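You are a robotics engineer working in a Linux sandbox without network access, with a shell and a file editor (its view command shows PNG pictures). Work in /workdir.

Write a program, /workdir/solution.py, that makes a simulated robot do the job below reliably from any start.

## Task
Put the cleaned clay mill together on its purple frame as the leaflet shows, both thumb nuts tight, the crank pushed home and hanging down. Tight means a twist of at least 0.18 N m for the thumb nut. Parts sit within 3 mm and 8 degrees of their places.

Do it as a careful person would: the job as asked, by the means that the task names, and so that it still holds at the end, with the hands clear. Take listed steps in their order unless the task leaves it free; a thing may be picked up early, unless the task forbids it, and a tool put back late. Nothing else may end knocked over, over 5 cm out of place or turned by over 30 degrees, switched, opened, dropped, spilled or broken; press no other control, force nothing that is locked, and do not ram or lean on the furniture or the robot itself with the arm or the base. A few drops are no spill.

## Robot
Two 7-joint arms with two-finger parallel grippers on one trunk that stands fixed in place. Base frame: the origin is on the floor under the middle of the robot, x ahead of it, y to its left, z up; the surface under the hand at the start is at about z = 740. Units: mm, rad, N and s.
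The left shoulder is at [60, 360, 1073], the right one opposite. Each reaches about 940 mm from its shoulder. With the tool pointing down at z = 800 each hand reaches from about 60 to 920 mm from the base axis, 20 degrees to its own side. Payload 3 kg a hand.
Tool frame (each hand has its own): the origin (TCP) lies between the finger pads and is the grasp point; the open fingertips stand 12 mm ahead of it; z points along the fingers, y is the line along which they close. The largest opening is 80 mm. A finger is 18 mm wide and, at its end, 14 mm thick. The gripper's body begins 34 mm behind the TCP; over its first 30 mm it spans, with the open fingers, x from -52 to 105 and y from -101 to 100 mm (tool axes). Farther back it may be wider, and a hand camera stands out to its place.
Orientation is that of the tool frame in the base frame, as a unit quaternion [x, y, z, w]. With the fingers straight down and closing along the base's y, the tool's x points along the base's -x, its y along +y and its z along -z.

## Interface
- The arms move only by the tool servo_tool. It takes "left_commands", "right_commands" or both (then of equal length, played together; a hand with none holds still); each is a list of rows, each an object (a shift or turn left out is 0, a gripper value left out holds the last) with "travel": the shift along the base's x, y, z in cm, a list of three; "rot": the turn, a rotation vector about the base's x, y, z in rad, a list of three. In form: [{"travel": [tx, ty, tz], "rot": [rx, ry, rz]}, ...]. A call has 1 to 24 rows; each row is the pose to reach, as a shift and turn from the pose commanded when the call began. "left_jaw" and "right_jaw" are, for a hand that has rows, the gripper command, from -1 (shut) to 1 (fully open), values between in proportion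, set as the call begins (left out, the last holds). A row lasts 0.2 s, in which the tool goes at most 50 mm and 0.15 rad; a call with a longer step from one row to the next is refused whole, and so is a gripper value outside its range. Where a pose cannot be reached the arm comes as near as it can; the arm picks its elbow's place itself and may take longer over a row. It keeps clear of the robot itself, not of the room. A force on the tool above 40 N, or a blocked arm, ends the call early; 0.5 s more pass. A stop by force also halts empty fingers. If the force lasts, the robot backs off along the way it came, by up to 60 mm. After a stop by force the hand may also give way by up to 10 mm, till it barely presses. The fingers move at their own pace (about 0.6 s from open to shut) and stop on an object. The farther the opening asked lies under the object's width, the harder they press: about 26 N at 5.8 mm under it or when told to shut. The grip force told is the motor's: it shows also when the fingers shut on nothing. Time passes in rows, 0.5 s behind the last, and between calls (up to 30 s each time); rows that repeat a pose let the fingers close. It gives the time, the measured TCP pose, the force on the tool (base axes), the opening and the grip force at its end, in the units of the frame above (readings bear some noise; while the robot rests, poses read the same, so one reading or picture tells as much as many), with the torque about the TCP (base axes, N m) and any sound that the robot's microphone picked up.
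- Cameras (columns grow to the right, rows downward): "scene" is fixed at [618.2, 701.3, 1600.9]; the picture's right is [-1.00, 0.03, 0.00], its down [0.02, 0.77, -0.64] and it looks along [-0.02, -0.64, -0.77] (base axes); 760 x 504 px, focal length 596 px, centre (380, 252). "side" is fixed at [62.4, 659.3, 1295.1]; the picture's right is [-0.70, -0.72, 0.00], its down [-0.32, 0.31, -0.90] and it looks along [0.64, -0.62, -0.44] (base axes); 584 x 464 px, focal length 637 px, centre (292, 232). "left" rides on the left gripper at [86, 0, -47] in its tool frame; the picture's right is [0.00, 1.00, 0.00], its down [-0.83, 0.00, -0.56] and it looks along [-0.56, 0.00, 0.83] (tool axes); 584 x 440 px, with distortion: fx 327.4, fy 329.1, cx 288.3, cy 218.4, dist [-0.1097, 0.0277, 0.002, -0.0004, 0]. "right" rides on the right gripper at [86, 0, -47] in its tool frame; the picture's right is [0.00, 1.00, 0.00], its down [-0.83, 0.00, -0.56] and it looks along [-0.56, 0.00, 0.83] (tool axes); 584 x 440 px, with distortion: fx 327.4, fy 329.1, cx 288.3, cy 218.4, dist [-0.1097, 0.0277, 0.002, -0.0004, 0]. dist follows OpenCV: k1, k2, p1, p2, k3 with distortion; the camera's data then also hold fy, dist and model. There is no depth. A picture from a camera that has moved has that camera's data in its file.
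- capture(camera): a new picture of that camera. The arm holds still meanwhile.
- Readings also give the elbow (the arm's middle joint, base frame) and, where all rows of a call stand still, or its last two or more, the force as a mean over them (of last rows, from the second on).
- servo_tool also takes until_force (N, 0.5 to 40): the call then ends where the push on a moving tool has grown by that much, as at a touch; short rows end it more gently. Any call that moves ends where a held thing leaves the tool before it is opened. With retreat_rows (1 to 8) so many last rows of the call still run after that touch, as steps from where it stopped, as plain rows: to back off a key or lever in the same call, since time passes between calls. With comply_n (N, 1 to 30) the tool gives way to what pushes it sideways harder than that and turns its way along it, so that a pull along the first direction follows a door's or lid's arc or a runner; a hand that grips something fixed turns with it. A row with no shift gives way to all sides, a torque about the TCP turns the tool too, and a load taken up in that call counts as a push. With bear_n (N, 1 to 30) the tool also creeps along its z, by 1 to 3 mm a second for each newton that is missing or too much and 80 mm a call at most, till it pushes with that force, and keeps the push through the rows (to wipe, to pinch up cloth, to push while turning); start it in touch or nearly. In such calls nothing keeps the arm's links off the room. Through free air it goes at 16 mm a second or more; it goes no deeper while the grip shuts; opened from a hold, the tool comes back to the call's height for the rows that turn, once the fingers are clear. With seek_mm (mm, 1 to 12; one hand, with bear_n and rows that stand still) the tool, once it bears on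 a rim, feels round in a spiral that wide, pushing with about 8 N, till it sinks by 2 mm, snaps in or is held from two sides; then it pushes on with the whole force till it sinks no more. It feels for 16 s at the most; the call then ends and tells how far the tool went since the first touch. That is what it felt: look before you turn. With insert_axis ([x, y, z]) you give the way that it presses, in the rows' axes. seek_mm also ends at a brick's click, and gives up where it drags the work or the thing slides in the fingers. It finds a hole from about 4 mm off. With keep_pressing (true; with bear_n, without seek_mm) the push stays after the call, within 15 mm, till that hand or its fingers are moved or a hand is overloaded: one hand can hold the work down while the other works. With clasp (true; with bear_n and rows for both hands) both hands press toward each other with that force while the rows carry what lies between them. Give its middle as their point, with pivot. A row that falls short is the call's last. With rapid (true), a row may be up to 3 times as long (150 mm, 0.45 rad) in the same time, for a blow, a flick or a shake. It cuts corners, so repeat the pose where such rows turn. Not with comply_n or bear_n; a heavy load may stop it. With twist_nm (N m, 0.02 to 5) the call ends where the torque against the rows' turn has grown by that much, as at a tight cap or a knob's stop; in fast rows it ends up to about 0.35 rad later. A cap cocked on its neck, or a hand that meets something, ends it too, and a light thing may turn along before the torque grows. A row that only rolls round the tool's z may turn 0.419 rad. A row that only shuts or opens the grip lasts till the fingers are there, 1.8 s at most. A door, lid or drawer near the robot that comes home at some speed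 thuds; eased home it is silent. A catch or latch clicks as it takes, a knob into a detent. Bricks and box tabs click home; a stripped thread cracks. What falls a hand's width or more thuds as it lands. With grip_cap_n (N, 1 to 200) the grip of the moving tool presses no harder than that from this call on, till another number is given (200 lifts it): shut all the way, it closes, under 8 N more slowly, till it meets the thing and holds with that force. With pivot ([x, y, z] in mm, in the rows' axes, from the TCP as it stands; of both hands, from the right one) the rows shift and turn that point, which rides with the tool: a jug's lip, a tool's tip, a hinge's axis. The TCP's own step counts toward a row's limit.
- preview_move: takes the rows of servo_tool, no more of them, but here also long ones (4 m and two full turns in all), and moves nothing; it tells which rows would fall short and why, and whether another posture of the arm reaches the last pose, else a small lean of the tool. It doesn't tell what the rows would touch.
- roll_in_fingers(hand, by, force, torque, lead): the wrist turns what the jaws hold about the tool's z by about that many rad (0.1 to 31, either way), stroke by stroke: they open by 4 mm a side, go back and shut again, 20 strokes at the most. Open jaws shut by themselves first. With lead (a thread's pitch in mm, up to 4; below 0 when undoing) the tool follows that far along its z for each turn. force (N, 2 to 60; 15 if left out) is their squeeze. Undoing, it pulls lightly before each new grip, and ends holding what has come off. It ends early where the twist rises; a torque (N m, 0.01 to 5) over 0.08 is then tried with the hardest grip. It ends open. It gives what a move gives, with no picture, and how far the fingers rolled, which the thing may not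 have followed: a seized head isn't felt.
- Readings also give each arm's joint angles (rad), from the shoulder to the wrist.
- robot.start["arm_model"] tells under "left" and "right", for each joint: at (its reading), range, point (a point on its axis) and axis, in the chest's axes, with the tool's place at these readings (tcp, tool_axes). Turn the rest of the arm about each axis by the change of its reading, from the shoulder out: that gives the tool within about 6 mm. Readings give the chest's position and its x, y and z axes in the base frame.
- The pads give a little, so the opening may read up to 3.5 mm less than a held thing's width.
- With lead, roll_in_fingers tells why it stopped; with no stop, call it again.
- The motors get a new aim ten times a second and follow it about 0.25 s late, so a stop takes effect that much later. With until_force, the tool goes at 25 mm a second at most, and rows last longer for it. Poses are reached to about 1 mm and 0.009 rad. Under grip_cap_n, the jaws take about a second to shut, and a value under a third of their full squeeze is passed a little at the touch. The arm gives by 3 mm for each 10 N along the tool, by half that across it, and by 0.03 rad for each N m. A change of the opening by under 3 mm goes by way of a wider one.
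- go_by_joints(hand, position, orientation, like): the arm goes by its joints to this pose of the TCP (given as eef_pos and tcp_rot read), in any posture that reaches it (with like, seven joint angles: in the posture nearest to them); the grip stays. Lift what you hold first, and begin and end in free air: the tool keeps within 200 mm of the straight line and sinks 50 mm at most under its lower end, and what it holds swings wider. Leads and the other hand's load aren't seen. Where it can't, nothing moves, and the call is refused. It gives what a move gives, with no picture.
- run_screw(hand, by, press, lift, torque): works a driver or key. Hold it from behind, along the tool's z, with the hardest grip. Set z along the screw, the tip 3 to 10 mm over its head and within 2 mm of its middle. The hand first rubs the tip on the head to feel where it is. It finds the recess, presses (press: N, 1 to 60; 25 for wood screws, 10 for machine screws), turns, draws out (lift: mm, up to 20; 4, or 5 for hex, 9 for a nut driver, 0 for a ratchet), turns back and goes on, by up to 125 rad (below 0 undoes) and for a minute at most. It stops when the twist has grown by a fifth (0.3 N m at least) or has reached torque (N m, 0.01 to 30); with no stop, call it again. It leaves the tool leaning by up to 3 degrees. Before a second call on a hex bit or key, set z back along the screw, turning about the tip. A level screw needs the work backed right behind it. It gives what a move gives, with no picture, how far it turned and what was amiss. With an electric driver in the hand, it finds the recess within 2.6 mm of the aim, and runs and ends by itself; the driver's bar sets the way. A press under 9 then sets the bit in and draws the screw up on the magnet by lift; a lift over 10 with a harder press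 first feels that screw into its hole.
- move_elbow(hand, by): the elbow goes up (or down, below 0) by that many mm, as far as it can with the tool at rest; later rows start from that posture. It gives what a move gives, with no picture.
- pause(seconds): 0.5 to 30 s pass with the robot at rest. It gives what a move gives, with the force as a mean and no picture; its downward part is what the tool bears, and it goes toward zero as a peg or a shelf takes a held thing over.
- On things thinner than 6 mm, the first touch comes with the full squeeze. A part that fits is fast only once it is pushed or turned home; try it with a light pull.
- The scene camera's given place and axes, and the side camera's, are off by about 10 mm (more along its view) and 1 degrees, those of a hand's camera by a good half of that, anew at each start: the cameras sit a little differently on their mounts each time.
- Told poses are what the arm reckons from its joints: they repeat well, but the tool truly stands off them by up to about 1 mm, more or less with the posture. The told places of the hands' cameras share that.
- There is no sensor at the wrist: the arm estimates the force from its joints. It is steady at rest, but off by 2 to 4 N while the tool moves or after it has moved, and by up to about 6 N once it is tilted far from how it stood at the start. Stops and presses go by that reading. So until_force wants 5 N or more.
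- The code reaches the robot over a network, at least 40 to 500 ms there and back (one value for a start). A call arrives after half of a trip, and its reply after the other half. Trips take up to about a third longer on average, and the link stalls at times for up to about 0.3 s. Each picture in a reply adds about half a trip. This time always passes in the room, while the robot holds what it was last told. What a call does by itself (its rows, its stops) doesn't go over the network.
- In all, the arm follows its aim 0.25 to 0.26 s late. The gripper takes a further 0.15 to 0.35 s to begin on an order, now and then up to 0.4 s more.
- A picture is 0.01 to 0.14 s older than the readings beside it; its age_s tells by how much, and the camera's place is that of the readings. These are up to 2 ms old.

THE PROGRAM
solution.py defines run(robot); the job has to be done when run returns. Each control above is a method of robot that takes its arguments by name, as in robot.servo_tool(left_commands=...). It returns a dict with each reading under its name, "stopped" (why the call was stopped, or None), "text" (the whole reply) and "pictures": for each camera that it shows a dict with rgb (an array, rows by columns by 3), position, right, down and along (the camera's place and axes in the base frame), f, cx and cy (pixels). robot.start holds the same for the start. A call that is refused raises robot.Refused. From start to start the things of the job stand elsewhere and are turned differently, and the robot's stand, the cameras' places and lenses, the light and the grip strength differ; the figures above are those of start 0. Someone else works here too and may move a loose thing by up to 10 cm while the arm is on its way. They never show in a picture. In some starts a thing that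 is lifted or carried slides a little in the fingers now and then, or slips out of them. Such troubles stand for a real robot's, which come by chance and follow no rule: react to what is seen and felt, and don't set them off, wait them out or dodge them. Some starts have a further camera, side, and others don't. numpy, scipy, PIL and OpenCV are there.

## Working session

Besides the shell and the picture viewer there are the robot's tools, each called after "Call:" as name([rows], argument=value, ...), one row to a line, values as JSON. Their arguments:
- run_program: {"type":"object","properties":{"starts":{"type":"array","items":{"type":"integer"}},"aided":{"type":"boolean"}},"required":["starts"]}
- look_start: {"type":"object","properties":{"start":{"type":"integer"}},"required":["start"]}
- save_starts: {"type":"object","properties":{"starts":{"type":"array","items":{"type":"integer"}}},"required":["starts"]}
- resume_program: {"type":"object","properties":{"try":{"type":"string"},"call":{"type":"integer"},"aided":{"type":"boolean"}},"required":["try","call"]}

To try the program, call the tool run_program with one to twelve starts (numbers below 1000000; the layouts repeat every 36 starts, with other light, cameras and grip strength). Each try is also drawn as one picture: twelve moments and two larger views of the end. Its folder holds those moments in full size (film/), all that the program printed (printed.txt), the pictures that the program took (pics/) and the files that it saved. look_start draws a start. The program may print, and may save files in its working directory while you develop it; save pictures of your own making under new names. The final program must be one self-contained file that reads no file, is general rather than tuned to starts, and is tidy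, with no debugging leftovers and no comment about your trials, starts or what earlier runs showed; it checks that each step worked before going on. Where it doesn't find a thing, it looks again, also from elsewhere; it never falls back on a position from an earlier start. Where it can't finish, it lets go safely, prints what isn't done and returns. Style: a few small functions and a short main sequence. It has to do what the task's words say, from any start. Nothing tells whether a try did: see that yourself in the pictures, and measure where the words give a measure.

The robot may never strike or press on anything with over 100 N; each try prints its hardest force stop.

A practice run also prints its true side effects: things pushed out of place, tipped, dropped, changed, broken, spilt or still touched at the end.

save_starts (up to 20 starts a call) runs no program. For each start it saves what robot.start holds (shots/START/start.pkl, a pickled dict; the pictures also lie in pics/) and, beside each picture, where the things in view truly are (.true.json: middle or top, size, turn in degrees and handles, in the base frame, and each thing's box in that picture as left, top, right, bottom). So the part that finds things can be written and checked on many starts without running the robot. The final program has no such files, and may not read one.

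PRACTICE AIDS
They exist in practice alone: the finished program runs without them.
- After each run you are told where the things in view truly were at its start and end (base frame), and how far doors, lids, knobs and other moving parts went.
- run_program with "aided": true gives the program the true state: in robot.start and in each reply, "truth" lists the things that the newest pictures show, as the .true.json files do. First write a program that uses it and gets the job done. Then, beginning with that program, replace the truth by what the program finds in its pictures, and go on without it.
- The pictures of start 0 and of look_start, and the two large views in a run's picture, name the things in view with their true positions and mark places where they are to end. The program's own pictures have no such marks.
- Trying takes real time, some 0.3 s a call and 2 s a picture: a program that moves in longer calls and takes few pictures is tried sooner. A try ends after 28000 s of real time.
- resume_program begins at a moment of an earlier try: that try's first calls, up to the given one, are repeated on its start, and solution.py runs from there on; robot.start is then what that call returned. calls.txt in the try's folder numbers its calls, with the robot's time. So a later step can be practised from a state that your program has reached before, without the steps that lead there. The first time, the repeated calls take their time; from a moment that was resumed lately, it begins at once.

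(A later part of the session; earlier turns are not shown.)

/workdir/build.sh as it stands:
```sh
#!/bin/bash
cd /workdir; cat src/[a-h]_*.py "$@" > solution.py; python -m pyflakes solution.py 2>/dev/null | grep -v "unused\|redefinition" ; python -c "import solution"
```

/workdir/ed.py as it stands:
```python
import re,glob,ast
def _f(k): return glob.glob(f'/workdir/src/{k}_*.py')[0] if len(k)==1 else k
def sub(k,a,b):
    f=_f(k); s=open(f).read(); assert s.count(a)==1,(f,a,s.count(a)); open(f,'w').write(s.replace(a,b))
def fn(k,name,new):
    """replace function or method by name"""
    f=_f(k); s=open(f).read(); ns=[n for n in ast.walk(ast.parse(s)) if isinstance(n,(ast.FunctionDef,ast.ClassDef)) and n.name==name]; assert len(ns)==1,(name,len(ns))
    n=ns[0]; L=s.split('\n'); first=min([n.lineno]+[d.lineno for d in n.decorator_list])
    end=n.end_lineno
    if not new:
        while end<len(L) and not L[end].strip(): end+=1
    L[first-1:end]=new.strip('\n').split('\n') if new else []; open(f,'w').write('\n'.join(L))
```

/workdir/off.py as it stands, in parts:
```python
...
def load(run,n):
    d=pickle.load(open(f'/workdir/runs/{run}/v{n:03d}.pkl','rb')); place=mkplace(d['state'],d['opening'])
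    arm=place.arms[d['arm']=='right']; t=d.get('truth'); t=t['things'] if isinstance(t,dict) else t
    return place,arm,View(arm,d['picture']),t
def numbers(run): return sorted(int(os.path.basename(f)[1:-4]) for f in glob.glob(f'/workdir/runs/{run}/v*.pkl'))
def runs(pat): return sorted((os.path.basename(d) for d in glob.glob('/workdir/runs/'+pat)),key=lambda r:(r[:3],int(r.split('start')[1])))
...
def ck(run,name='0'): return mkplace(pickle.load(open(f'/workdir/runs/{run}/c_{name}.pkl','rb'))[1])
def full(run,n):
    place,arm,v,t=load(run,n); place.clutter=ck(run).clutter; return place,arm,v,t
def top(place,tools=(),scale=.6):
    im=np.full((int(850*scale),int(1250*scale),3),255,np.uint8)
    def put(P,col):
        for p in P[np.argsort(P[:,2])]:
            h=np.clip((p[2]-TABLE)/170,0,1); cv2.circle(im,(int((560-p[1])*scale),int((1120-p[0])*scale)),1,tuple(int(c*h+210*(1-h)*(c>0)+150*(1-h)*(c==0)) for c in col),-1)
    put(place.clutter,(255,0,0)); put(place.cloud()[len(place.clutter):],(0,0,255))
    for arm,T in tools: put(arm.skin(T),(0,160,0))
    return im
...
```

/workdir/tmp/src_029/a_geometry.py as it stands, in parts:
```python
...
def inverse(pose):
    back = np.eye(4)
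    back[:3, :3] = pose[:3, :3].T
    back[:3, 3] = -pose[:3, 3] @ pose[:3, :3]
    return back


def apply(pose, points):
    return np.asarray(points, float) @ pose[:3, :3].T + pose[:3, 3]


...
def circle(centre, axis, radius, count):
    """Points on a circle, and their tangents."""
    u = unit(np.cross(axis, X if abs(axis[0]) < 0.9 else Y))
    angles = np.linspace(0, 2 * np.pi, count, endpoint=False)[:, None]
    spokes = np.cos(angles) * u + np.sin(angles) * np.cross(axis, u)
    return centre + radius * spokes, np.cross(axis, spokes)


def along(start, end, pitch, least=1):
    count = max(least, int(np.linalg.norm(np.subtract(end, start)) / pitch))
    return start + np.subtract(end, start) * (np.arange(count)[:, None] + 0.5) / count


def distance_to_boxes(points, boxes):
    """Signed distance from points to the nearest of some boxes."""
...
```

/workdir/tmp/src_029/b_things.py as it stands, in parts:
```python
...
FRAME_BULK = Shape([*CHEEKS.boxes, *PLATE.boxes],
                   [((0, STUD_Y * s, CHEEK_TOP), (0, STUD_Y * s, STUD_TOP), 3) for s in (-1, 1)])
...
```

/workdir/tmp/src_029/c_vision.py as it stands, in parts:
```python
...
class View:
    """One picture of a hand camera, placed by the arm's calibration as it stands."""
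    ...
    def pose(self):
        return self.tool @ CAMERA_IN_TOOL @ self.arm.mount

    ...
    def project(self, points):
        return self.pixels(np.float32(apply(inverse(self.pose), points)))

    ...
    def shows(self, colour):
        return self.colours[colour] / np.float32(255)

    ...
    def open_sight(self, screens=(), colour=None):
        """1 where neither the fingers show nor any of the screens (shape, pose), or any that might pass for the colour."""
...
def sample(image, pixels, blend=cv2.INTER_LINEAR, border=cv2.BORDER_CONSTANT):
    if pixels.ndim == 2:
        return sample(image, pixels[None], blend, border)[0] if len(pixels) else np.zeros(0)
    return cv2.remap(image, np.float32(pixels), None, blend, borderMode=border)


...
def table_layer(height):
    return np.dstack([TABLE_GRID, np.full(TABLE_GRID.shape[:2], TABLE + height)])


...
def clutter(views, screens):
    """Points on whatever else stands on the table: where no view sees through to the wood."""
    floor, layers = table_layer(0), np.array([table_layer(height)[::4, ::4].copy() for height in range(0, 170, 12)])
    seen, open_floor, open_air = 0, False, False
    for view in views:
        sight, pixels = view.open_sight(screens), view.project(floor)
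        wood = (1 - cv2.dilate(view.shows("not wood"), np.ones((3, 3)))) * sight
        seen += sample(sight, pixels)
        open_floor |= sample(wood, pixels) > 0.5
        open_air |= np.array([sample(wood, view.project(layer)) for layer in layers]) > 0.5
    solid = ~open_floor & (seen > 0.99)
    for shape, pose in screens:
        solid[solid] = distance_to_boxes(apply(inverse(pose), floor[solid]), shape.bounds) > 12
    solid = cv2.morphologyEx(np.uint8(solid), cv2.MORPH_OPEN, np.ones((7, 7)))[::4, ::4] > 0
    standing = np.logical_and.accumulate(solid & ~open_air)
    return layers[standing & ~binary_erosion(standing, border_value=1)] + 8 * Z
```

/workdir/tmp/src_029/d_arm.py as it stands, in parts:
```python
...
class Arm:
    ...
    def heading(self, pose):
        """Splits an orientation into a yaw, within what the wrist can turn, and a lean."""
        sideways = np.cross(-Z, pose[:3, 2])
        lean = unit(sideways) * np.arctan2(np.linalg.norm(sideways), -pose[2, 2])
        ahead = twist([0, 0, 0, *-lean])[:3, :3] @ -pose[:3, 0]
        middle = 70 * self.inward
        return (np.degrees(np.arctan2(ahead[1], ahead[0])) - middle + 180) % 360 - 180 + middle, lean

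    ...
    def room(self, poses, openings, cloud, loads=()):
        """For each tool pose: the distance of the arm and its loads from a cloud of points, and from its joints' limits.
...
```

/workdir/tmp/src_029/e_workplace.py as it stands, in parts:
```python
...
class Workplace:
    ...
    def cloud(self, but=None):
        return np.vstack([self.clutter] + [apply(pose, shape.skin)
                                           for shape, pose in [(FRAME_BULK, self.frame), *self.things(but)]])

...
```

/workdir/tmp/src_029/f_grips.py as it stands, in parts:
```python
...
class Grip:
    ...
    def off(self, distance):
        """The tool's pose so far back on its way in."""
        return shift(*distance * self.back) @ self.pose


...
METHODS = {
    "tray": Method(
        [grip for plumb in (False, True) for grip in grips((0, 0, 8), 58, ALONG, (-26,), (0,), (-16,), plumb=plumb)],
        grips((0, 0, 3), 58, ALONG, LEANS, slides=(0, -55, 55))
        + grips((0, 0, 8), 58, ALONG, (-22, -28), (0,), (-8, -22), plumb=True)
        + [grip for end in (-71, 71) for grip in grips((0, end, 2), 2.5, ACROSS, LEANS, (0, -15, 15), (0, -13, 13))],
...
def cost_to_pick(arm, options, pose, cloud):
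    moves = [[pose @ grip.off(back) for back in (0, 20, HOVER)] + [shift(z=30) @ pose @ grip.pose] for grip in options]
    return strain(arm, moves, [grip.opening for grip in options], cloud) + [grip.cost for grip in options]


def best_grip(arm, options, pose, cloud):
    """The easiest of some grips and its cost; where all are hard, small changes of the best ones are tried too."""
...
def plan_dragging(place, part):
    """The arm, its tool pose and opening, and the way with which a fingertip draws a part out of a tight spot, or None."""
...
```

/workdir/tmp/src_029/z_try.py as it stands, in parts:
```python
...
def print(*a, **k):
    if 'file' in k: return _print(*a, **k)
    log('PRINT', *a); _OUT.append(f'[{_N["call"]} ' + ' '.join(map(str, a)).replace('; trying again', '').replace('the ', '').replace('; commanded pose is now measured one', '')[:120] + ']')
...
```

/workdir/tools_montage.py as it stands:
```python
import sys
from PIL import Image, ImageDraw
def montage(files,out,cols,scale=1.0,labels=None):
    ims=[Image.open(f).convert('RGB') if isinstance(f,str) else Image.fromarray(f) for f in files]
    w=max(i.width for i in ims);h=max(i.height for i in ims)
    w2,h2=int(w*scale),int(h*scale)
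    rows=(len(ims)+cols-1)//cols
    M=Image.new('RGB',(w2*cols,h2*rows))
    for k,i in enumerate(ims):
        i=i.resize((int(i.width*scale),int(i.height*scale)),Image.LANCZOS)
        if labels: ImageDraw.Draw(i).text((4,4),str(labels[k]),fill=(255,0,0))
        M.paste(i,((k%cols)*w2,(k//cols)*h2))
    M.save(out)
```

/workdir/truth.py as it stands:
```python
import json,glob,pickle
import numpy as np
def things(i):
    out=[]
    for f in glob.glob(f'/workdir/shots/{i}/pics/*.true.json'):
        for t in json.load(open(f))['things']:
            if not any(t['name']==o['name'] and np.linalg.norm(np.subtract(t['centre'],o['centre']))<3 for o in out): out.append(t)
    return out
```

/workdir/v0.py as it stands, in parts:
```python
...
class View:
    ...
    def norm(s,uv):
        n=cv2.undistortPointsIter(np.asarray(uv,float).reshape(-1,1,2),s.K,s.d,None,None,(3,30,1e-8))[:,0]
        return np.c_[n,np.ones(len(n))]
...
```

View /workdir/tmp/a.png

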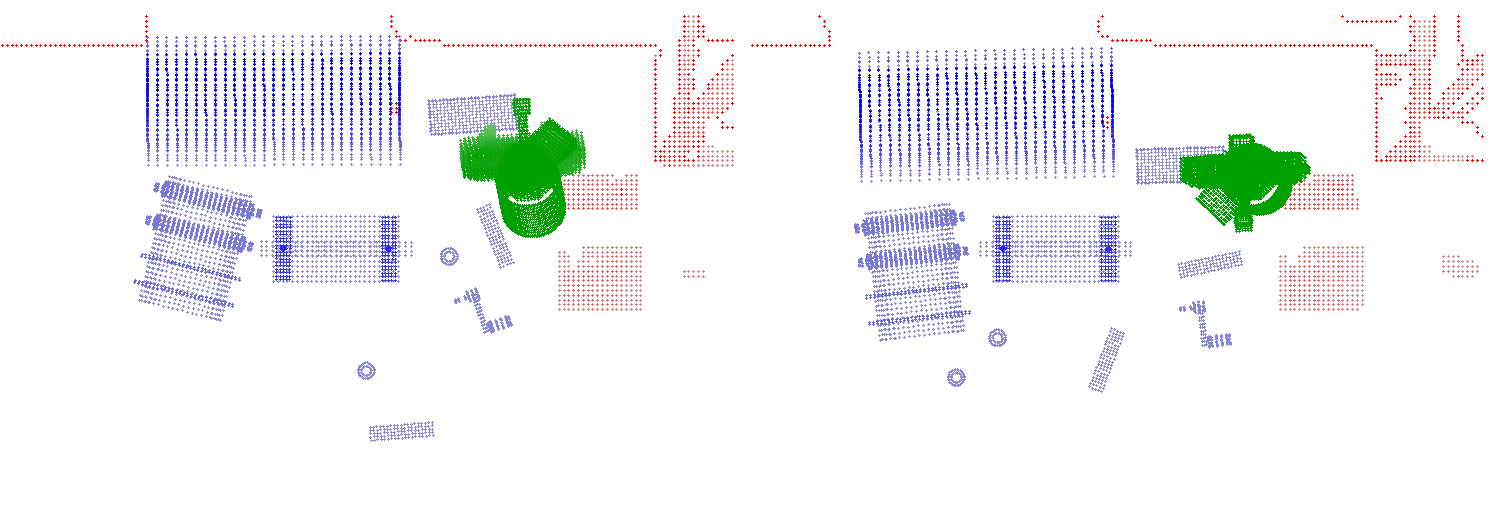

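```bash
cd /workdir && cat > tmp/x.py <<'EOF'
from off import *
from truth import things
for i in range(36):
    for t in things(i):
        if 'pen' in t['name']: print(i,{k:(np.round(v,1).tolist() if not isinstance(v,(str,dict)) else v) for k,v in t.items() if k in('name','centre','size','foot_top_z','yaw')})
    if i>6: break
run='029_start341'; place=ck(run); ims=[]
for n in numbers(run)[:16]:
    d=pickle.load(open(f'/workdir/runs/{run}/v{n:03d}.pkl','rb')); v=View(place.arms[d['arm']=='right'],d['picture'])
    u=v.project([[795,-440,820]])[0]
    if 0<u[0]<584 and 0<u[1]<440:
        im=v.rgb.copy()
        for z in range(740,920,20):
            a=v.project([[795,-405,z]])[0]; cv2.circle(im,tuple(np.int32(a)),1,(255,0,0),-1)
        im=np.pad(im,((120,120),(120,120),(0,0)))[int(u[1]):int(u[1])+240,int(u[0]):int(u[0])+240]
        ims.append(cv2.resize(im,None,fx=2,fy=2)); print(n,v.pose[:3,3])
ims+=[ims[0]*0]*(-len(ims)%3)
cv2.imwrite('tmp/a.png',np.vstack([np.hstack(ims[i:i+3]) for i in range(0,len(ims),3)])[...,::-1])
EOF
python - < tmp/x.py
```

```text
0 {'name': 'pen blank', 'centre': [795.0, -405.0, 822.0], 'size': [13.0, 11.0, 153.0], 'yaw': -90.0, 'foot_top_z': [745.0, 898.0]}
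3 {'name': 'pen blank', 'centre': [795.0, -305.0, 822.0], 'size': [13.0, 11.0, 153.0], 'yaw': -90.0, 'foot_top_z': [745.0, 898.0]}
6 {'name': 'pen blank', 'centre': [795.0, -405.0, 822.0], 'size': [13.0, 11.0, 153.0], 'yaw': -90.0, 'foot_top_z': [745.0, 898.0]}
7 {'name': 'pen blank', 'centre': [845.0, -405.0, 822.0], 'size': [13.0, 11.0, 153.0], 'yaw': -90.0, 'foot_top_z': [745.0, 898.0]}
10 [ 566.  -241.4 1073.3]
12 [ 341.4 -520.  1082. ]
16 [ 716.6  162.7 1015.5]
30 [ 761.3 -329.5 1052.5]
32 [ 342.1 -519.7 1082.2]
```

View /workdir/tmp/a.png

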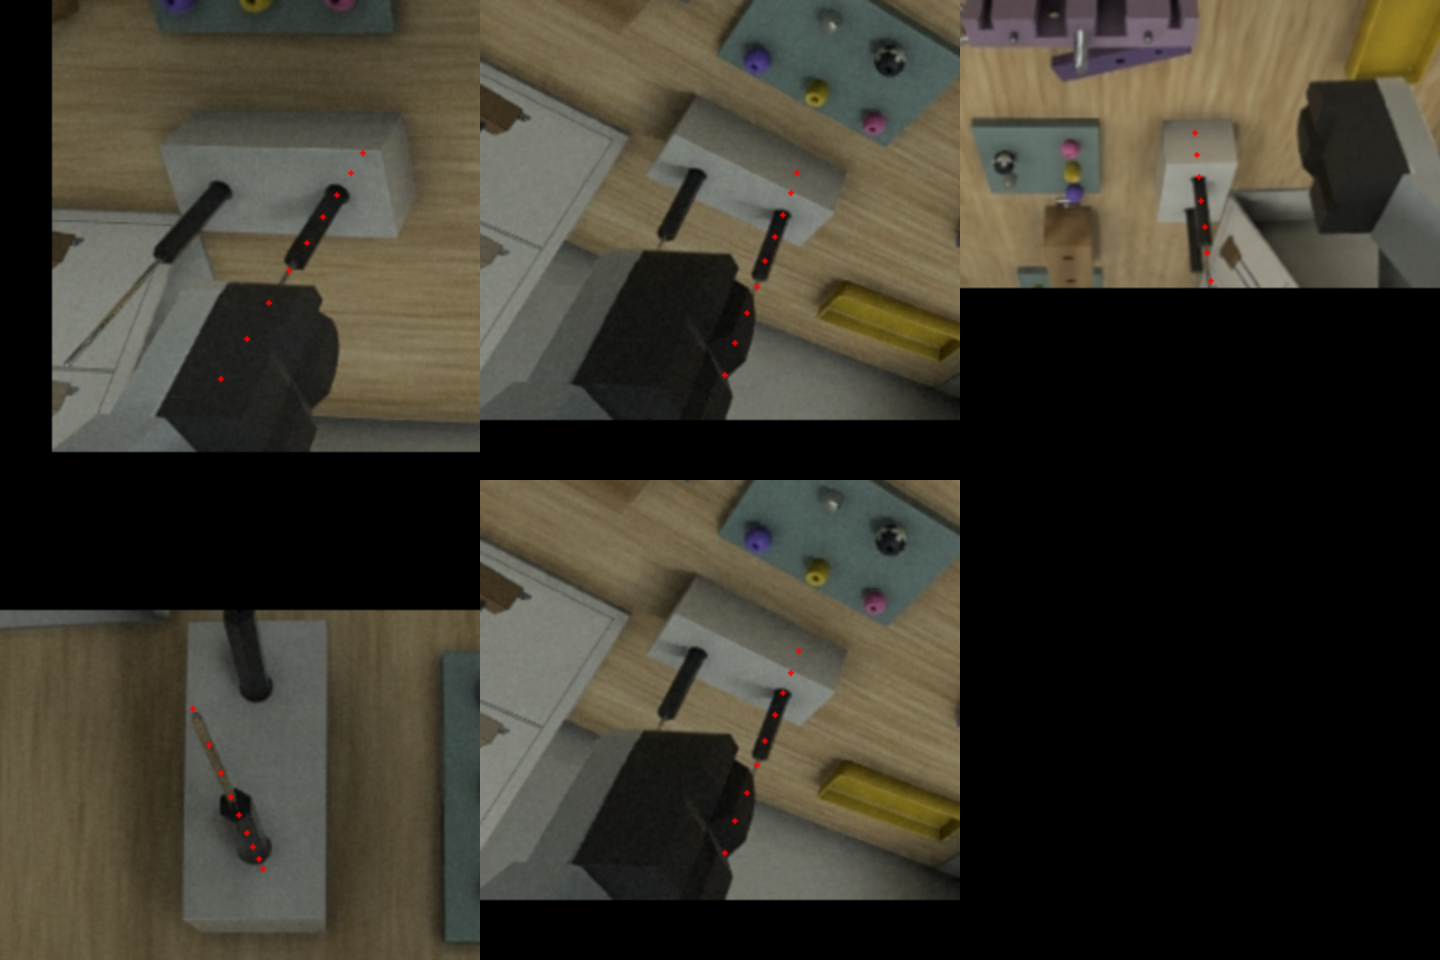

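```bash
cd /workdir && cat > tmp/x.py <<'EOF'
from off import *
R=[r for p in ('022_*','023_*','024_*','025_*','026_*','027_*','028_*','029_*') for r in runs(p) if os.path.exists(f'runs/{r}/c_0.pkl')]
print(len(R), len({int(r.split('start')[1])%36 for r in R}))
rows=[]
for run in R:
    place=ck(run); c=place.clutter-np.r_[place.frame[:2,3],0]
    row=[]
    for z in (784,796,808,820,832):
        q=c[(c[:,2]==z)&(c[:,0]>30)&(c[:,0]<150)&(c[:,1]<-330)&(c[:,1]>-510)][:,:2]
        d=[np.linalg.norm(q-p,axis=1) for p in ((90,-405),(90,-475))]
        row+=[d[0].min(initial=99),d[1].min(initial=99),np.minimum(*d)[q[:,1]>-440].max(initial=0)]
    rows.append(row)
rows=np.array(rows).reshape(len(R),5,3)
for i,z in enumerate((784,796,808,820,832)): print(z,'near',np.quantile(rows[:,i,0],[.5,.9,1]),'far',np.quantile(rows[:,i,1],[.5,.9,1]),'extent',np.quantile(rows[:,i,2],[.1,.5,.9,1]))
# other tall clutter within the work area
for run in R:
    place=ck(run); c=place.clutter; f=place.frame[:2,3]
    q=c[(c[:,2]==808)&(c[:,1]>f[1]-360)&(c[:,1]<480)&(c[:,0]<1040)&(c[:,0]>340)]
    if len(q): print(run,len(q),(q.min(0)[:2]-f).round(),(q.max(0)[:2]-f).round())
EOF
python - < tmp/x.py | head -70
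```

```text
56 29
784 near [23.1 23.7 25.7] far [17.8 19.6 23.1] extent [38.5 40.1 43.9 48.3]
796 near [12.6 16.9 18.1] far [ 7.3  8.  11.9] extent [36.6 39.  40.6 43.4]
808 near [ 7.   9.5 15.7] far [ 1.8  5.9 25.8] extent [36.6 39.  40.5 43.4]
820 near [ 2.1  9.  20.3] far [ 2.   7.3 49.1] extent [25.3 31.8 35.3 37. ]
832 near [ 2.  67.5 99. ] far [ 2.1  9.9 99. ] extent [ 0.  13.7 35.3 37. ]
022_start123 7 [ 218. -119.] [ 234. -103.]
022_start137 8 [130. -58.] [186. 350.]
022_start145 2 [211. 219.] [219. 219.]
022_start146 4 [217. -90.] [225. -82.]
022_start147 8 [ 179. -112.] [203. -96.]
022_start148 4 [227. -58.] [235. -50.]
022_start149 8 [ 179. -116.] [ 203. -108.]
022_start150 6 [227. 204.] [243. 212.]
022_start151 6 [225. -68.] [241. -60.]
025_start180 6 [147. -54.] [219. 354.]
025_start186 4 [226. 204.] [234. 212.]
025_start187 6 [233. -68.] [241. -52.]
025_start189 7 [ 217. -161.] [ 233. -145.]
025_start192 4 [ 228. -114.] [ 236. -106.]
025_start199 11 [211. -93.] [243. -77.]
025_start208 6 [211.  -4.] [227.   4.]
025_start211 9 [ 219. -108.] [243. -92.]
025_start213 8 [219. -93.] [243. -85.]
025_start215 9 [203. -92.] [227. -76.]
026_start217 2 [ 235. -188.] [ 235. -180.]
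026_start220 2 [227. -50.] [235. -50.]
026_start226 21 [227. -33.] [331. 575.]
026_start229 4 [163. 268.] [171. 276.]
026_start232 24 [155. -97.] [291. 575.]
026_start238 6 [ 203. -125.] [ 227. -117.]
027_start255 8 [ 179. -111.] [195. -95.]
027_start259 6 [233. -68.] [249. -60.]
027_start262 30 [147. -32.] [331. 576.]
027_start264 6 [ 219. -114.] [ 235. -106.]
027_start267 6 [ 227. -110.] [ 243. -102.]
027_start271 7 [219. -93.] [235. -77.]
027_start275 9 [ 219. -115.] [243. -99.]
027_start280 5 [211.  -4.] [227.   4.]
027_start284 11 [ 163. -143.] [ 331. -127.]
028_start259 6 [233. -68.] [249. -60.]
028_start264 5 [ 219. -114.] [ 235. -106.]
028_start275 9 [ 218. -115.] [242. -99.]
028_start293 6 [ 187. -115.] [ 203. -107.]
028_start297 5 [ 217. -160.] [ 233. -152.]
028_start301 2 [162. 268.] [162. 276.]
029_start311 6 [ 219. -117.] [ 235. -109.]
029_start325 6 [203. 212.] [219. 220.]
029_start326 4 [216. -90.] [224. -82.]
029_start328 8 [210. -58.] [234. -50.]
029_start330 4 [227. 204.] [235. 212.]
029_start332 8 [163. -82.] [331. -66.]
029_start334 2 [235. -24.] [243. -24.]
029_start338 22 [179. 287.] [331. 575.]
029_start341 6 [ 227. -100.] [243. -92.]
029_start344 5 [203. -86.] [219. -78.]
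029_start350 8 [203. -67.] [219. -43.]
029_start354 9 [187. -86.] [219. -70.]
```

```bash
cd /workdir && cat > tmp/x.py <<'EOF'
from off import *
R=[r for p in ('022_*','023_*','024_*','025_*','026_*','027_*','028_*','029_*') for r in runs(p) if os.path.exists(f'runs/{r}/c_0.pkl')]
ims=[]
for run in R:
    place=ck(run); c=place.clutter-np.r_[place.frame[:2,3],0]
    im=np.full((130,200,3),255,np.uint8)
    for z,col in ((784,(220,220,220)),(796,(150,220,150)),(808,(80,80,255)),(820,(255,0,0)),(832,(120,0,0))):
        for p in c[c[:,2]==z]:
            u,v=int(-340-p[1]),int(160-p[0]); cv2.rectangle(im,(u-3,v-3),(u+3,v+3),col,-1)
    for y in (-405,-475): cv2.circle(im,(-340-y,70),3,(0,0,0),-1)
    cv2.putText(im,run[9:],(2,125),0,.4,(0,0,0)); im[0]=0; im[:,0]=0
    ims.append(im)
ims+=[ims[0]*0]*(-len(ims)%8)
cv2.imwrite('tmp/a.png',np.vstack([np.hstack(ims[i:i+8]) for i in range(0,len(ims),8)])[...,::-1])
EOF
python - < tmp/x.py
```

```text
(no output)
```

View /workdir/tmp/a.png

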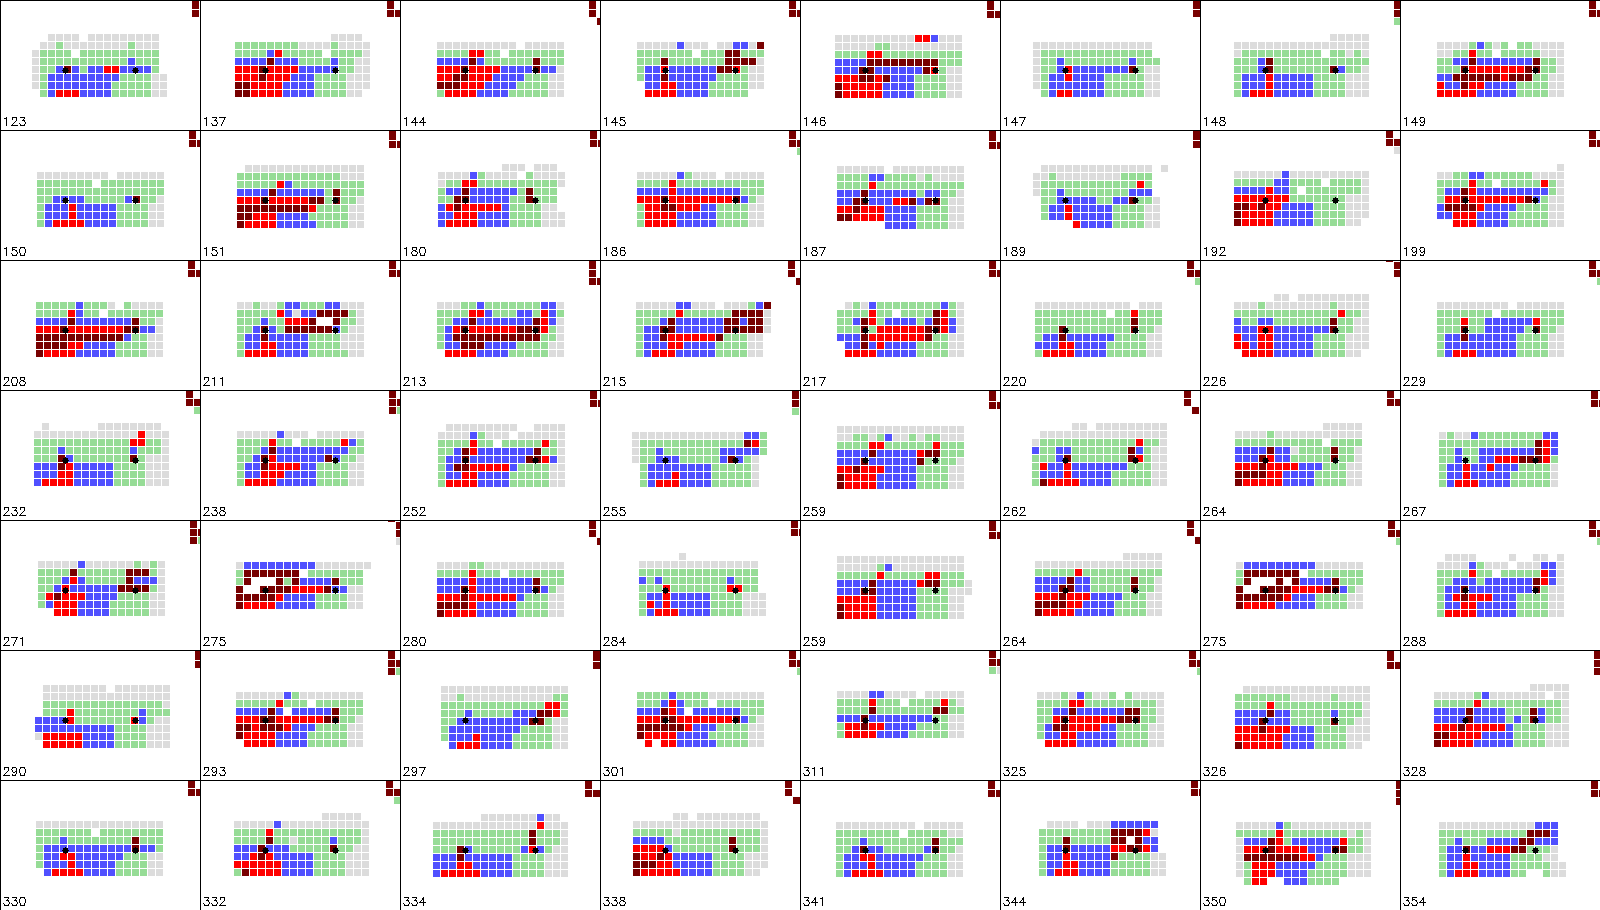

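```bash
cd /workdir && cat > tmp/x.py <<'EOF'
from off import *
R=[r for p in ('01[89]_*','02*') for r in runs(p) if os.path.exists(f'runs/{r}/c_0.pkl')]
by={}
for r in R: by[int(r.split('start')[1])%36]=r
print(len(by))
def ext(c,z):
    q=np.unique(c[c[:,2]>=z][:,:2],axis=0)
    return np.vstack([c]+[np.c_[q,np.full(len(q),h)] for h in range(z,917,12)])
for lay,run in sorted(by.items()):
    if lay%2!=int(os.environ['H']): continue
    try: place=ck(run)
    except Exception as e: print(lay,'ERR',e); continue
    c0=place.clutter; out=[]
    f=place.frame[:2,3]; b=c0[(abs(c0[:,0]-f[0]+50)<75)&(abs(c0[:,1]-f[1]+440)<90)]
    for p in place.parts:
        if p.pose is None or p.pose[1,3]>f[1]-150: continue
        m=METHODS[p.kind.name]; res=[]
        for c in (c0,ext(c0,808),ext(c0,796)):
            place.clutter=c; cloud=place.cloud()
            res.append([min(cost_to_pick(a,o,p.pose,cloud).min() for a in place.arms[1:]) for o in (m.fitting,m.fetching)])
        res=np.minimum(res,99)
        if np.ptp(res,axis=0).max()>1 or res.min(1).max()>10: out.append(f'{p.kind.name} {res.round(0).astype(int).tolist()}')
    print(lay,run,'board top',b[:,2].max(initial=0),' '.join(out),flush=True)
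EOF
(H=0 python - < tmp/x.py > tmp/o0 2>&1 & H=1 python - < tmp/x.py > tmp/o1 2>&1; wait); sort -n tmp/o0 tmp/o1
```

```text
0 028_start288 board top 796.0 
1 029_start325 board top 796.0 
2 029_start326 board top 808.0 cover [[1, 1], [1, 1], [5, 2]]
3 027_start255 board top 796.0 
4 029_start328 board top 808.0 nut [[1, 1], [2, 1], [54, 1]]
5 028_start293 board top 796.0 tray [[61, 1], [61, 1], [99, 2]]
6 029_start330 board top 796.0 tray [[60, 2], [80, 2], [99, 2]]
7 028_start259 board top 796.0 
8 029_start332 board top 808.0 
9 028_start297 board top 796.0 nut [[1, 1], [1, 1], [99, 1]]
10 029_start334 board top 808.0 nut [[1, 1], [60, 1], [89, 1]]
11 020_start119 board top 808.0 
12 028_start264 board top 808.0 tray [[3, 2], [99, 2], [99, 2]]
13 028_start301 board top 796.0 
14 029_start338 board top 808.0 crank [[79, 1], [99, 1], [99, 1]]
15 027_start267 board top 796.0 
16 026_start232 board top 808.0 
17 029_start341 board top 796.0 tray [[99, 3], [99, 62], [99, 62]] crank [[66, 1], [66, 1], [69, 1]]
18 020_start126 board top 796.0 tray [[2, 1], [3, 2], [99, 2]] crank [[1, 1], [1, 1], [99, 1]]
19 027_start271 board top 796.0 
20 029_start344 board top 796.0 
21 020_start129 board top 808.0 
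22 026_start238 board top 796.0 
23 029_start311 board top 796.0 
24 021_start132 board top 796.0 crank [[88, 1], [88, 1], [99, 1]]
25 018_start25 board top 796.0 crank [[89, 1], [89, 1], [99, 1]]
26 029_start350 board top 796.0 tray [[4, 1], [5, 1], [99, 2]]
28 027_start280 board top 796.0 
29 022_start137 board top 808.0 
30 029_start354 board top 796.0 cover [[1, 1], [1, 1], [75, 2]]
31 025_start211 board top 796.0 nut [[1, 1], [1, 1], [99, 1]]
32 027_start284 board top 796.0 
33 025_start213 board top 796.0 
34 021_start142 board top 808.0 
35
35
35 025_start215 board top 796.0 nut [[1, 1], [1, 1], [99, 1]]
```

```bash
cd /workdir && python - <<'EOF'
from ed import *
sub('c','''    """Points on whatever else stands on the table: where no view sees through to the wood."""''','''    """Points on whatever else stands on the table: where no view sees through to the wood.

    Thin tips do not show, so all that is tall counts as reaching to the top.
    """''')
sub('c','''    standing = np.logical_and.accumulate(solid & ~open_air)
''','''    standing = np.logical_and.accumulate(solid & ~open_air)
    standing[5:] = standing[5]
''')
sub('c','for height in range(0, 170, 12)])','for height in range(0, 160, 12)])')
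EOF
./build.sh; cat > tmp/x.py <<'EOF'
from off import *
import time
def ext(c,z):
    q=np.unique(c[c[:,2]>=z][:,:2],axis=0)
    return np.vstack([c[c[:,2]<z]]+[np.c_[q,np.full(len(q),h)] for h in range(z,905,12)])
print([r for r in runs('0*') if int(r.split('start')[1])%36==17])
place=ck('029_start341'); c0=place.clutter; tray=place.parts[0]
real=np.vstack([c0[(c0[:,2]<790)|(c0[:,0]>850)],along(np.array([795,-405,740]),(795,-405,900),4)])
for name,c in (('real',real),('ext',ext(c0,808))):
    place.clutter=c
    for k in range(3):
        for arm in place.arms:
            m=METHODS['tray']; g,cost=best_grip(arm,m.fetching+m.fitting,tray.pose,place.cloud()); T=tray.pose@g.pose
            print(name,arm.name,round(cost,1),T[:3,3],round(arm.heading(T)[0]),np.degrees(arm.heading(T)[1]),arm.room([T,tray.pose@g.off(55)],g.opening,place.cloud()))
t=time.time(); p=plan_dragging(place,tray); print(p and (p[0].name,p[1][:3,3],p[2:]),time.time()-t)
EOF
python - < tmp/x.py
```

```text
['020_start125', '029_start341']
real left 5486.6 [ 907.8 -157.9  762.6] -169 [ -7.9 -49.1   0. ] (array([-30., -30.]), array([-0.3, -0.2]))
real right 2.5 [ 923.4 -300.1  759.7] 182 [  7.7 -39.1   0. ] (array([ 5.6, 14.3]), array([0.4, 0.4]))
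real left 5486.6 [ 907.8 -157.9  762.6] -169 [ -7.9 -49.1   0. ] (array([-30., -30.]), array([-0.3, -0.2]))
real right 2.5 [ 922.5 -300.2  759.9] 182 [  8.  -37.7   0. ] (array([ 5.6, 15.9]), array([0.4, 0.4]))
real left 5486.6 [ 907.8 -157.9  762.6] -169 [ -7.9 -49.1   0. ] (array([-30., -30.]), array([-0.3, -0.2]))
real right 2.5 [ 923.9 -300.   759.6] 182 [  7.4 -39.9   0. ] (array([ 5.7, 13.9]), array([0.4, 0.4]))
ext left 5486.6 [ 907.8 -157.9  762.6] -169 [ -7.9 -49.1   0. ] (array([-30., -30.]), array([-0.3, -0.2]))
ext right 61.6 [ 907.9 -159.2  762.6] 177 [ 14.6 -47.5   0. ] (array([-4.4, 23.5]), array([0.3, 0.2]))
ext left 5486.6 [ 907.8 -157.9  762.6] -169 [ -7.9 -49.1   0. ] (array([-30., -30.]), array([-0.3, -0.2]))
ext right 61.6 [ 907.9 -159.2  762.6] 177 [ 14.6 -47.5   0. ] (array([-4.4, 23.5]), array([0.3, 0.2]))
ext left 5486.6 [ 907.8 -157.9  762.6] -169 [ -7.9 -49.1   0. ] (array([-30., -30.]), array([-0.3, -0.2]))
ext right 61.6 [ 907.9 -159.2  762.6] 177 [ 14.6 -47.5   0. ] (array([-4.4, 23.5]), array([0.3, 0.2]))
('right', array([ 932.3, -231.6,  775.2]), [np.float64(0.0), array([-112.6,  -65. ,    0. ])]) 33.83978343009949
```

```bash
cd /workdir && cat > tmp/x.py <<'EOF'
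from off import *
R=[r for p in ('022_*','025_*','026_*','027_*','028_*','029_*') for r in runs(p) if os.path.exists(f'runs/{r}/c_0.pkl')]
ims=[]
for run in R:
    place=ck(run); f=place.frame[:2,3]
    layers=np.array([table_layer(h)[::4,::4].copy() for h in (60,72,84)]); dark=True; seen=0
    for n in numbers(run)[:16]:
        d=pickle.load(open(f'/workdir/runs/{run}/v{n:03d}.pkl','rb')); arm=place.arms[d['arm']=='right']; v=View(arm,d['picture'])
        sight=v.open_sight([(FRAME_BULK,place.frame),*place.things()])
        light=(1-cv2.dilate(v.shows('black'),np.ones((9,9))))*sight
        dark&=np.array([sample(light,v.project(l)) for l in layers])<.8
    c=place.clutter-np.r_[f,0]
    im=np.full((130,200,3),255,np.uint8)
    def put(P,col):
        for p in P: u,v=int(-340-p[1]),int(160-p[0]); cv2.rectangle(im,(u-3,v-3),(u+3,v+3),col,-1)
    put(c[c[:,2]==784],(220,220,220)); put(layers[0][dark.any(0)]-np.r_[f,0],(150,150,255)); put(layers[0][dark.all(0)]-np.r_[f,0],(255,0,0))
    for y in (-405,-475): cv2.circle(im,(-340-y,70),2,(0,0,0),-1)
    cv2.putText(im,run[9:],(2,125),0,.4,(0,0,0)); im[0]=0; im[:,0]=0
    ims.append(im)
ims+=[ims[0]*0]*(-len(ims)%8)
cv2.imwrite('tmp/a.png',np.vstack([np.hstack(ims[i:i+8]) for i in range(0,len(ims),8)])[...,::-1])
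EOF
python - < tmp/x.py
```

```text
(no output)
```

View /workdir/tmp/a.png

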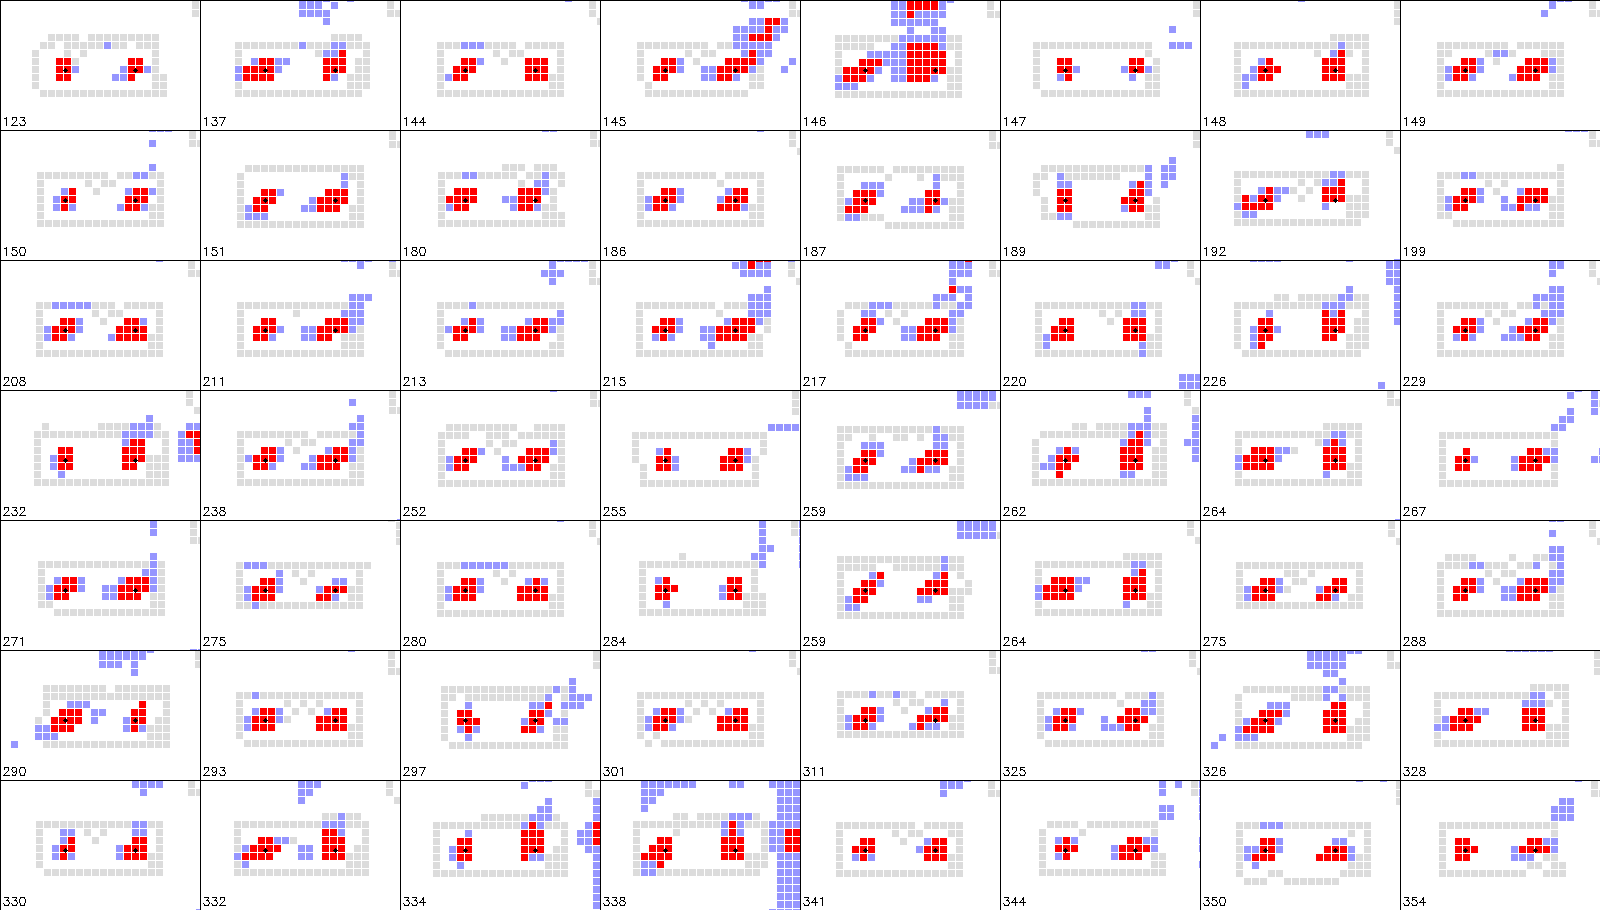

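```bash
cd /workdir && python - <<'EOF'
from ed import *
fn('c','clutter','''def clutter(views, screens):
    """Points on whatever else stands on the table: where no view sees through to the wood.

    Dark upright sticks may end in tips too thin to show, so they count as reaching to the top.
    """
    floor, layers = table_layer(0), np.array([table_layer(height)[::4, ::4].copy() for height in range(0, 160, 12)])
    seen, open_floor, open_air, not_dark = 0, False, False, False
    for view in views:
        sight, pixels = view.open_sight(screens), view.project(floor)
        wood, pale = ((1 - cv2.dilate(view.shows(colour), np.ones((size, size)))) * sight
                      for colour, size in (("not wood", 3), ("black", 9)))
        seen += sample(sight, pixels)
        open_floor |= sample(wood, pixels) > 0.5
        open_air |= np.array([sample(wood, view.project(layer)) for layer in layers]) > 0.5
        not_dark |= np.max([sample(pale, view.project(layer)) for layer in layers[5:8]], axis=0) > 0.8
    solid = ~open_floor & (seen > 0.99)
    for shape, pose in screens:
        solid[solid] = distance_to_boxes(apply(inverse(pose), floor[solid]), shape.bounds) > 12
    solid = cv2.morphologyEx(np.uint8(solid), cv2.MORPH_OPEN, np.ones((7, 7)))[::4, ::4] > 0
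    standing = np.logical_and.accumulate(solid & ~open_air)
    standing |= standing[3] & ~not_dark
    return layers[standing & ~binary_erosion(standing, border_value=1)] + 8 * Z
''')
EOF
./build.sh; cat > tmp/x.py <<'EOF'
from off import *
R=[r for p in ('01[89]_*','02*') for r in runs(p) if os.path.exists(f'runs/{r}/c_0.pkl')]
by={}
for r in R: by[int(r.split('start')[1])%36]=r
by[37]='020_start125'
for lay,run in sorted(by.items()):
    if lay%2!=int(os.environ['H']): continue
    place=ck(run); views=[]
    for n in numbers(run)[:16]:
        d=pickle.load(open(f'/workdir/runs/{run}/v{n:03d}.pkl','rb')); views.append(View(place.arms[d['arm']=='right'],d['picture']))
    c0=place.clutter; c1=clutter(views,[(FRAME_BULK, place.frame), *place.things()]); out=[]; f=place.frame[:2,3]
    for p in place.parts:
        if p.pose is None or p.pose[1,3]>f[1]-100: continue
        m=METHODS[p.kind.name]; res=[]
        for c in (c0,c1):
            place.clutter=c; cloud=place.cloud()
            res.append([min(cost_to_pick(a,o,p.pose,cloud).min() for a in place.arms[1:]) for o in (m.fitting,m.fetching)])
        res=np.minimum(res,99)
        if np.ptp(res,axis=0).max()>1 or res.min(1).max()>10: out.append(f'{p.kind.name} {res.round(0).astype(int).tolist()}')
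    hi=c1[c1[:,2]==904]; inner=hi[(hi[:,1]>f[1]-370)&(hi[:,1]<450)&(hi[:,0]<1000)]
    print(lay,run,[round(np.linalg.norm(hi[:,:2]-f-p,axis=1).min()) for p in ((90,-405),(90,-475))],len(inner),(inner.mean(0)[:2]-f).round() if len(inner) else '',' '.join(out),flush=True)
EOF
(H=0 python - < tmp/x.py > tmp/o0 2>&1 & H=1 python - < tmp/x.py > tmp/o1 2>&1; wait); sort -n tmp/o0 tmp/o1
```

```text
0 028_start288 [8, 8] 0  
1 029_start325 [7, 7] 6 [211. 216.] 
2 029_start326 [5, 7] 4 [220. -86.] 
3 027_start255 [2, 4] 8 [ 187. -103.] 
4 029_start328 [9, 7] 8 [222. -54.] 
5 028_start293 [7, 7] 6 [ 195. -111.] 
6 029_start330 [2, 7] 4 [231. 208.] 
7 028_start259 [7, 2] 4 [237. -64.] 
8 029_start332 [8, 7] 6 [171. -78.] 
9 028_start297 [5, 3] 5 [ 227. -157.] 
10 029_start334 [3, 3] 2 [239. -24.] 
11 020_start119 [8, 7] 6 [ 218. -102.] 
12 028_start264 [5, 7] 5 [ 229. -111.] tray [[3, 2], [99, 2]]
13 028_start301 [7, 7] 2 [162. 272.] 
14 029_start338 [4, 6] 2 [235. 291.] 
15 027_start267 [1, 8] 6 [ 235. -106.] 
16 026_start232 [4, 6] 6 [211. -93.] 
17 029_start341 [7, 7] 6 [235. -96.] tray [[99, 3], [99, 59]]
18 020_start126 [2, 4] 8 [211. -71.] 
19 027_start271 [7, 7] 7 [229. -87.] 
20 029_start344 [7, 8] 5 [213. -83.] 
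21 020_start129 [3, 1] 4 [ 231. -118.] 
22 026_start238 [7, 6] 6 [ 218. -122.] 
23 029_start311 [7, 2] 6 [ 227. -113.] 
24 021_start132 [4, 2] 6 [163. 339.] 
25 018_start25 [7, 2] 4 [231. -64.] 
26 029_start350 [7, 1] 8 [213. -56.] 
28 027_start280 [7, 7] 5 [220.  -1.] 
29 022_start137 [5, 1] 8 [158. 146.] 
30 029_start354 [7, 3] 9 [205. -79.] 
31 025_start211 [7, 2] 9 [ 232. -101.] 
32 027_start284 [7, 4] 9 [ 176. -135.] 
33 025_start213 [1, 7] 8 [231. -89.] 
34 021_start142 [3, 7] 6 [209. -55.] 
35 025_start215 [7, 7] 9 [216. -86.] 
37 020_start125 [9, 2] 8 [232. -96.] tray [[99, 59], [99, 59]]
```

```bash
cd /workdir && grep -h "start 125\|aside\|drag" runs/020_start125/printed.txt | cut -c1-300; ./lg.sh 020_start125 33 42 200; cat > tmp/x.py <<'EOF'
from off import *
for run in ('029_start341','020_start125'):
    place=ck(run); views=[]
    for n in numbers(run)[:16]:
        d=pickle.load(open(f'/workdir/runs/{run}/v{n:03d}.pkl','rb')); views.append(View(place.arms[d['arm']=='right'],d['picture']))
    c1=place.clutter=clutter(views,[(FRAME_BULK, place.frame), *place.things()]); tray=place.parts[0]
    hi=c1[(c1[:,2]==904)&(abs(c1[:,0]-795)<40)&(abs(c1[:,1]+405)<35)]; print(hi[:,:2]-(795,-405))
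    arm=place.arms[1]
    for k in range(3):
        m=METHODS['tray']; g,cost=best_grip(arm,m.fetching+m.fitting,tray.pose,place.cloud()); T=tray.pose@g.pose
        print(arm.name,round(cost,1),T[:3,3],round(arm.heading(T)[0]),np.degrees(arm.heading(T)[1]),arm.room([T,tray.pose@g.off(55)],g.opening,place.cloud()))
EOF
python - < tmp/x.py | tr '\n' ' ' | sed 's/right/\nright/g'
```

```text
#33 t86 r 24r [433.7 218.9 -189.3] {jaw: -1.0} -> [833.1 -250.9 860.2] o 0.0 23.2
#34 t88 r 4r [56.6 28.5 -24.7] {jaw: -1.0} -> [889.8 -222.5 835.6] o 0.0 23.3
#35 t89 r 3r [0.1 -0. -19.9] {jaw: -1.0} -> [890.3 -222.6 815.8] o 0.0 22.9
#36 t94 r 20r [35.3 -14.4 -41.5] {uf: 8.0} -> [925.2 -237.0 774.6] o 0.0 22.7
#37 t99 r 24r [-133.1 -36.9 25.3] -> [792.3 -273.5 799.2] o 0.0 22.7
#38 t100 r 4r [-13.1 5.4 16.3] -> [779.8 -268.7 815.8] o 0.0 22.7
===== lost38 call 38 cpu 33
#39 t102 r move_elbow {hand: right by: 100} -> [779.4 -268.8 816.2] o 0.0 22.8 {right OOR: row 1}
#40 t107 r 24r [-44.1 44.4 123.] {jaw: 1.0} -> [735.4 -223.6 939.4] o 79.6 0.1
#41 t111 r 16r [-28.7 28.9 80.2] {jaw: 1.0} -> [706.5 -195.0 1019.6] o 79.6 0.1
[[-7.  1.]  [ 1. -7.]  [ 1.  9.]  [ 9. -7.]  [ 9.  1.]] 
right 5.1 [ 918.2 -300.8  762. ] 179 [ 13.2 -39.2   0. ] (array([0.3, 2.1]), array([0.3, 0.2])) 
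right 5.0 [ 918.5 -300.8  762.2] 180 [ 14. -33.   0.] (array([0.3, 4.8]), array([0.3, 0.2])) 
right 54.9 [ 918.4 -300.6  760.9] 181 [ 10.4 -34.6   0. ] (array([0.1, 9.3]), array([0.4, 0.3])) [[-15.  -7.]  [-15.   1.]  [-15.   9.]  [-15.  17.]  [-15.  25.]  [ -7.  -7.]  [ -7.  25.]  [  1. -23.]  [  1. -15.]  [  1.   9.]  [  1.  17.]  [  1.  25.]  [  9.  -7.]  [  9.   1.]] 
right 59.5 [ 906.  -159.8  762.5] 177 [ 14.5 -47.6   0. ] (array([-3.3, 23.5]), array([0.3, 0.2])) 
right 59.5 [ 906.  -159.8  762.5] 177 [ 14.5 -47.6   0. ] (array([-3.3, 23.5]), array([0.3, 0.2])) 
right 59.5 [ 906.  -159.8  762.5] 177 [ 14.5 -47.6   0. ] (array([-3.3, 23.5]), array([0.3, 0.2])) 
```

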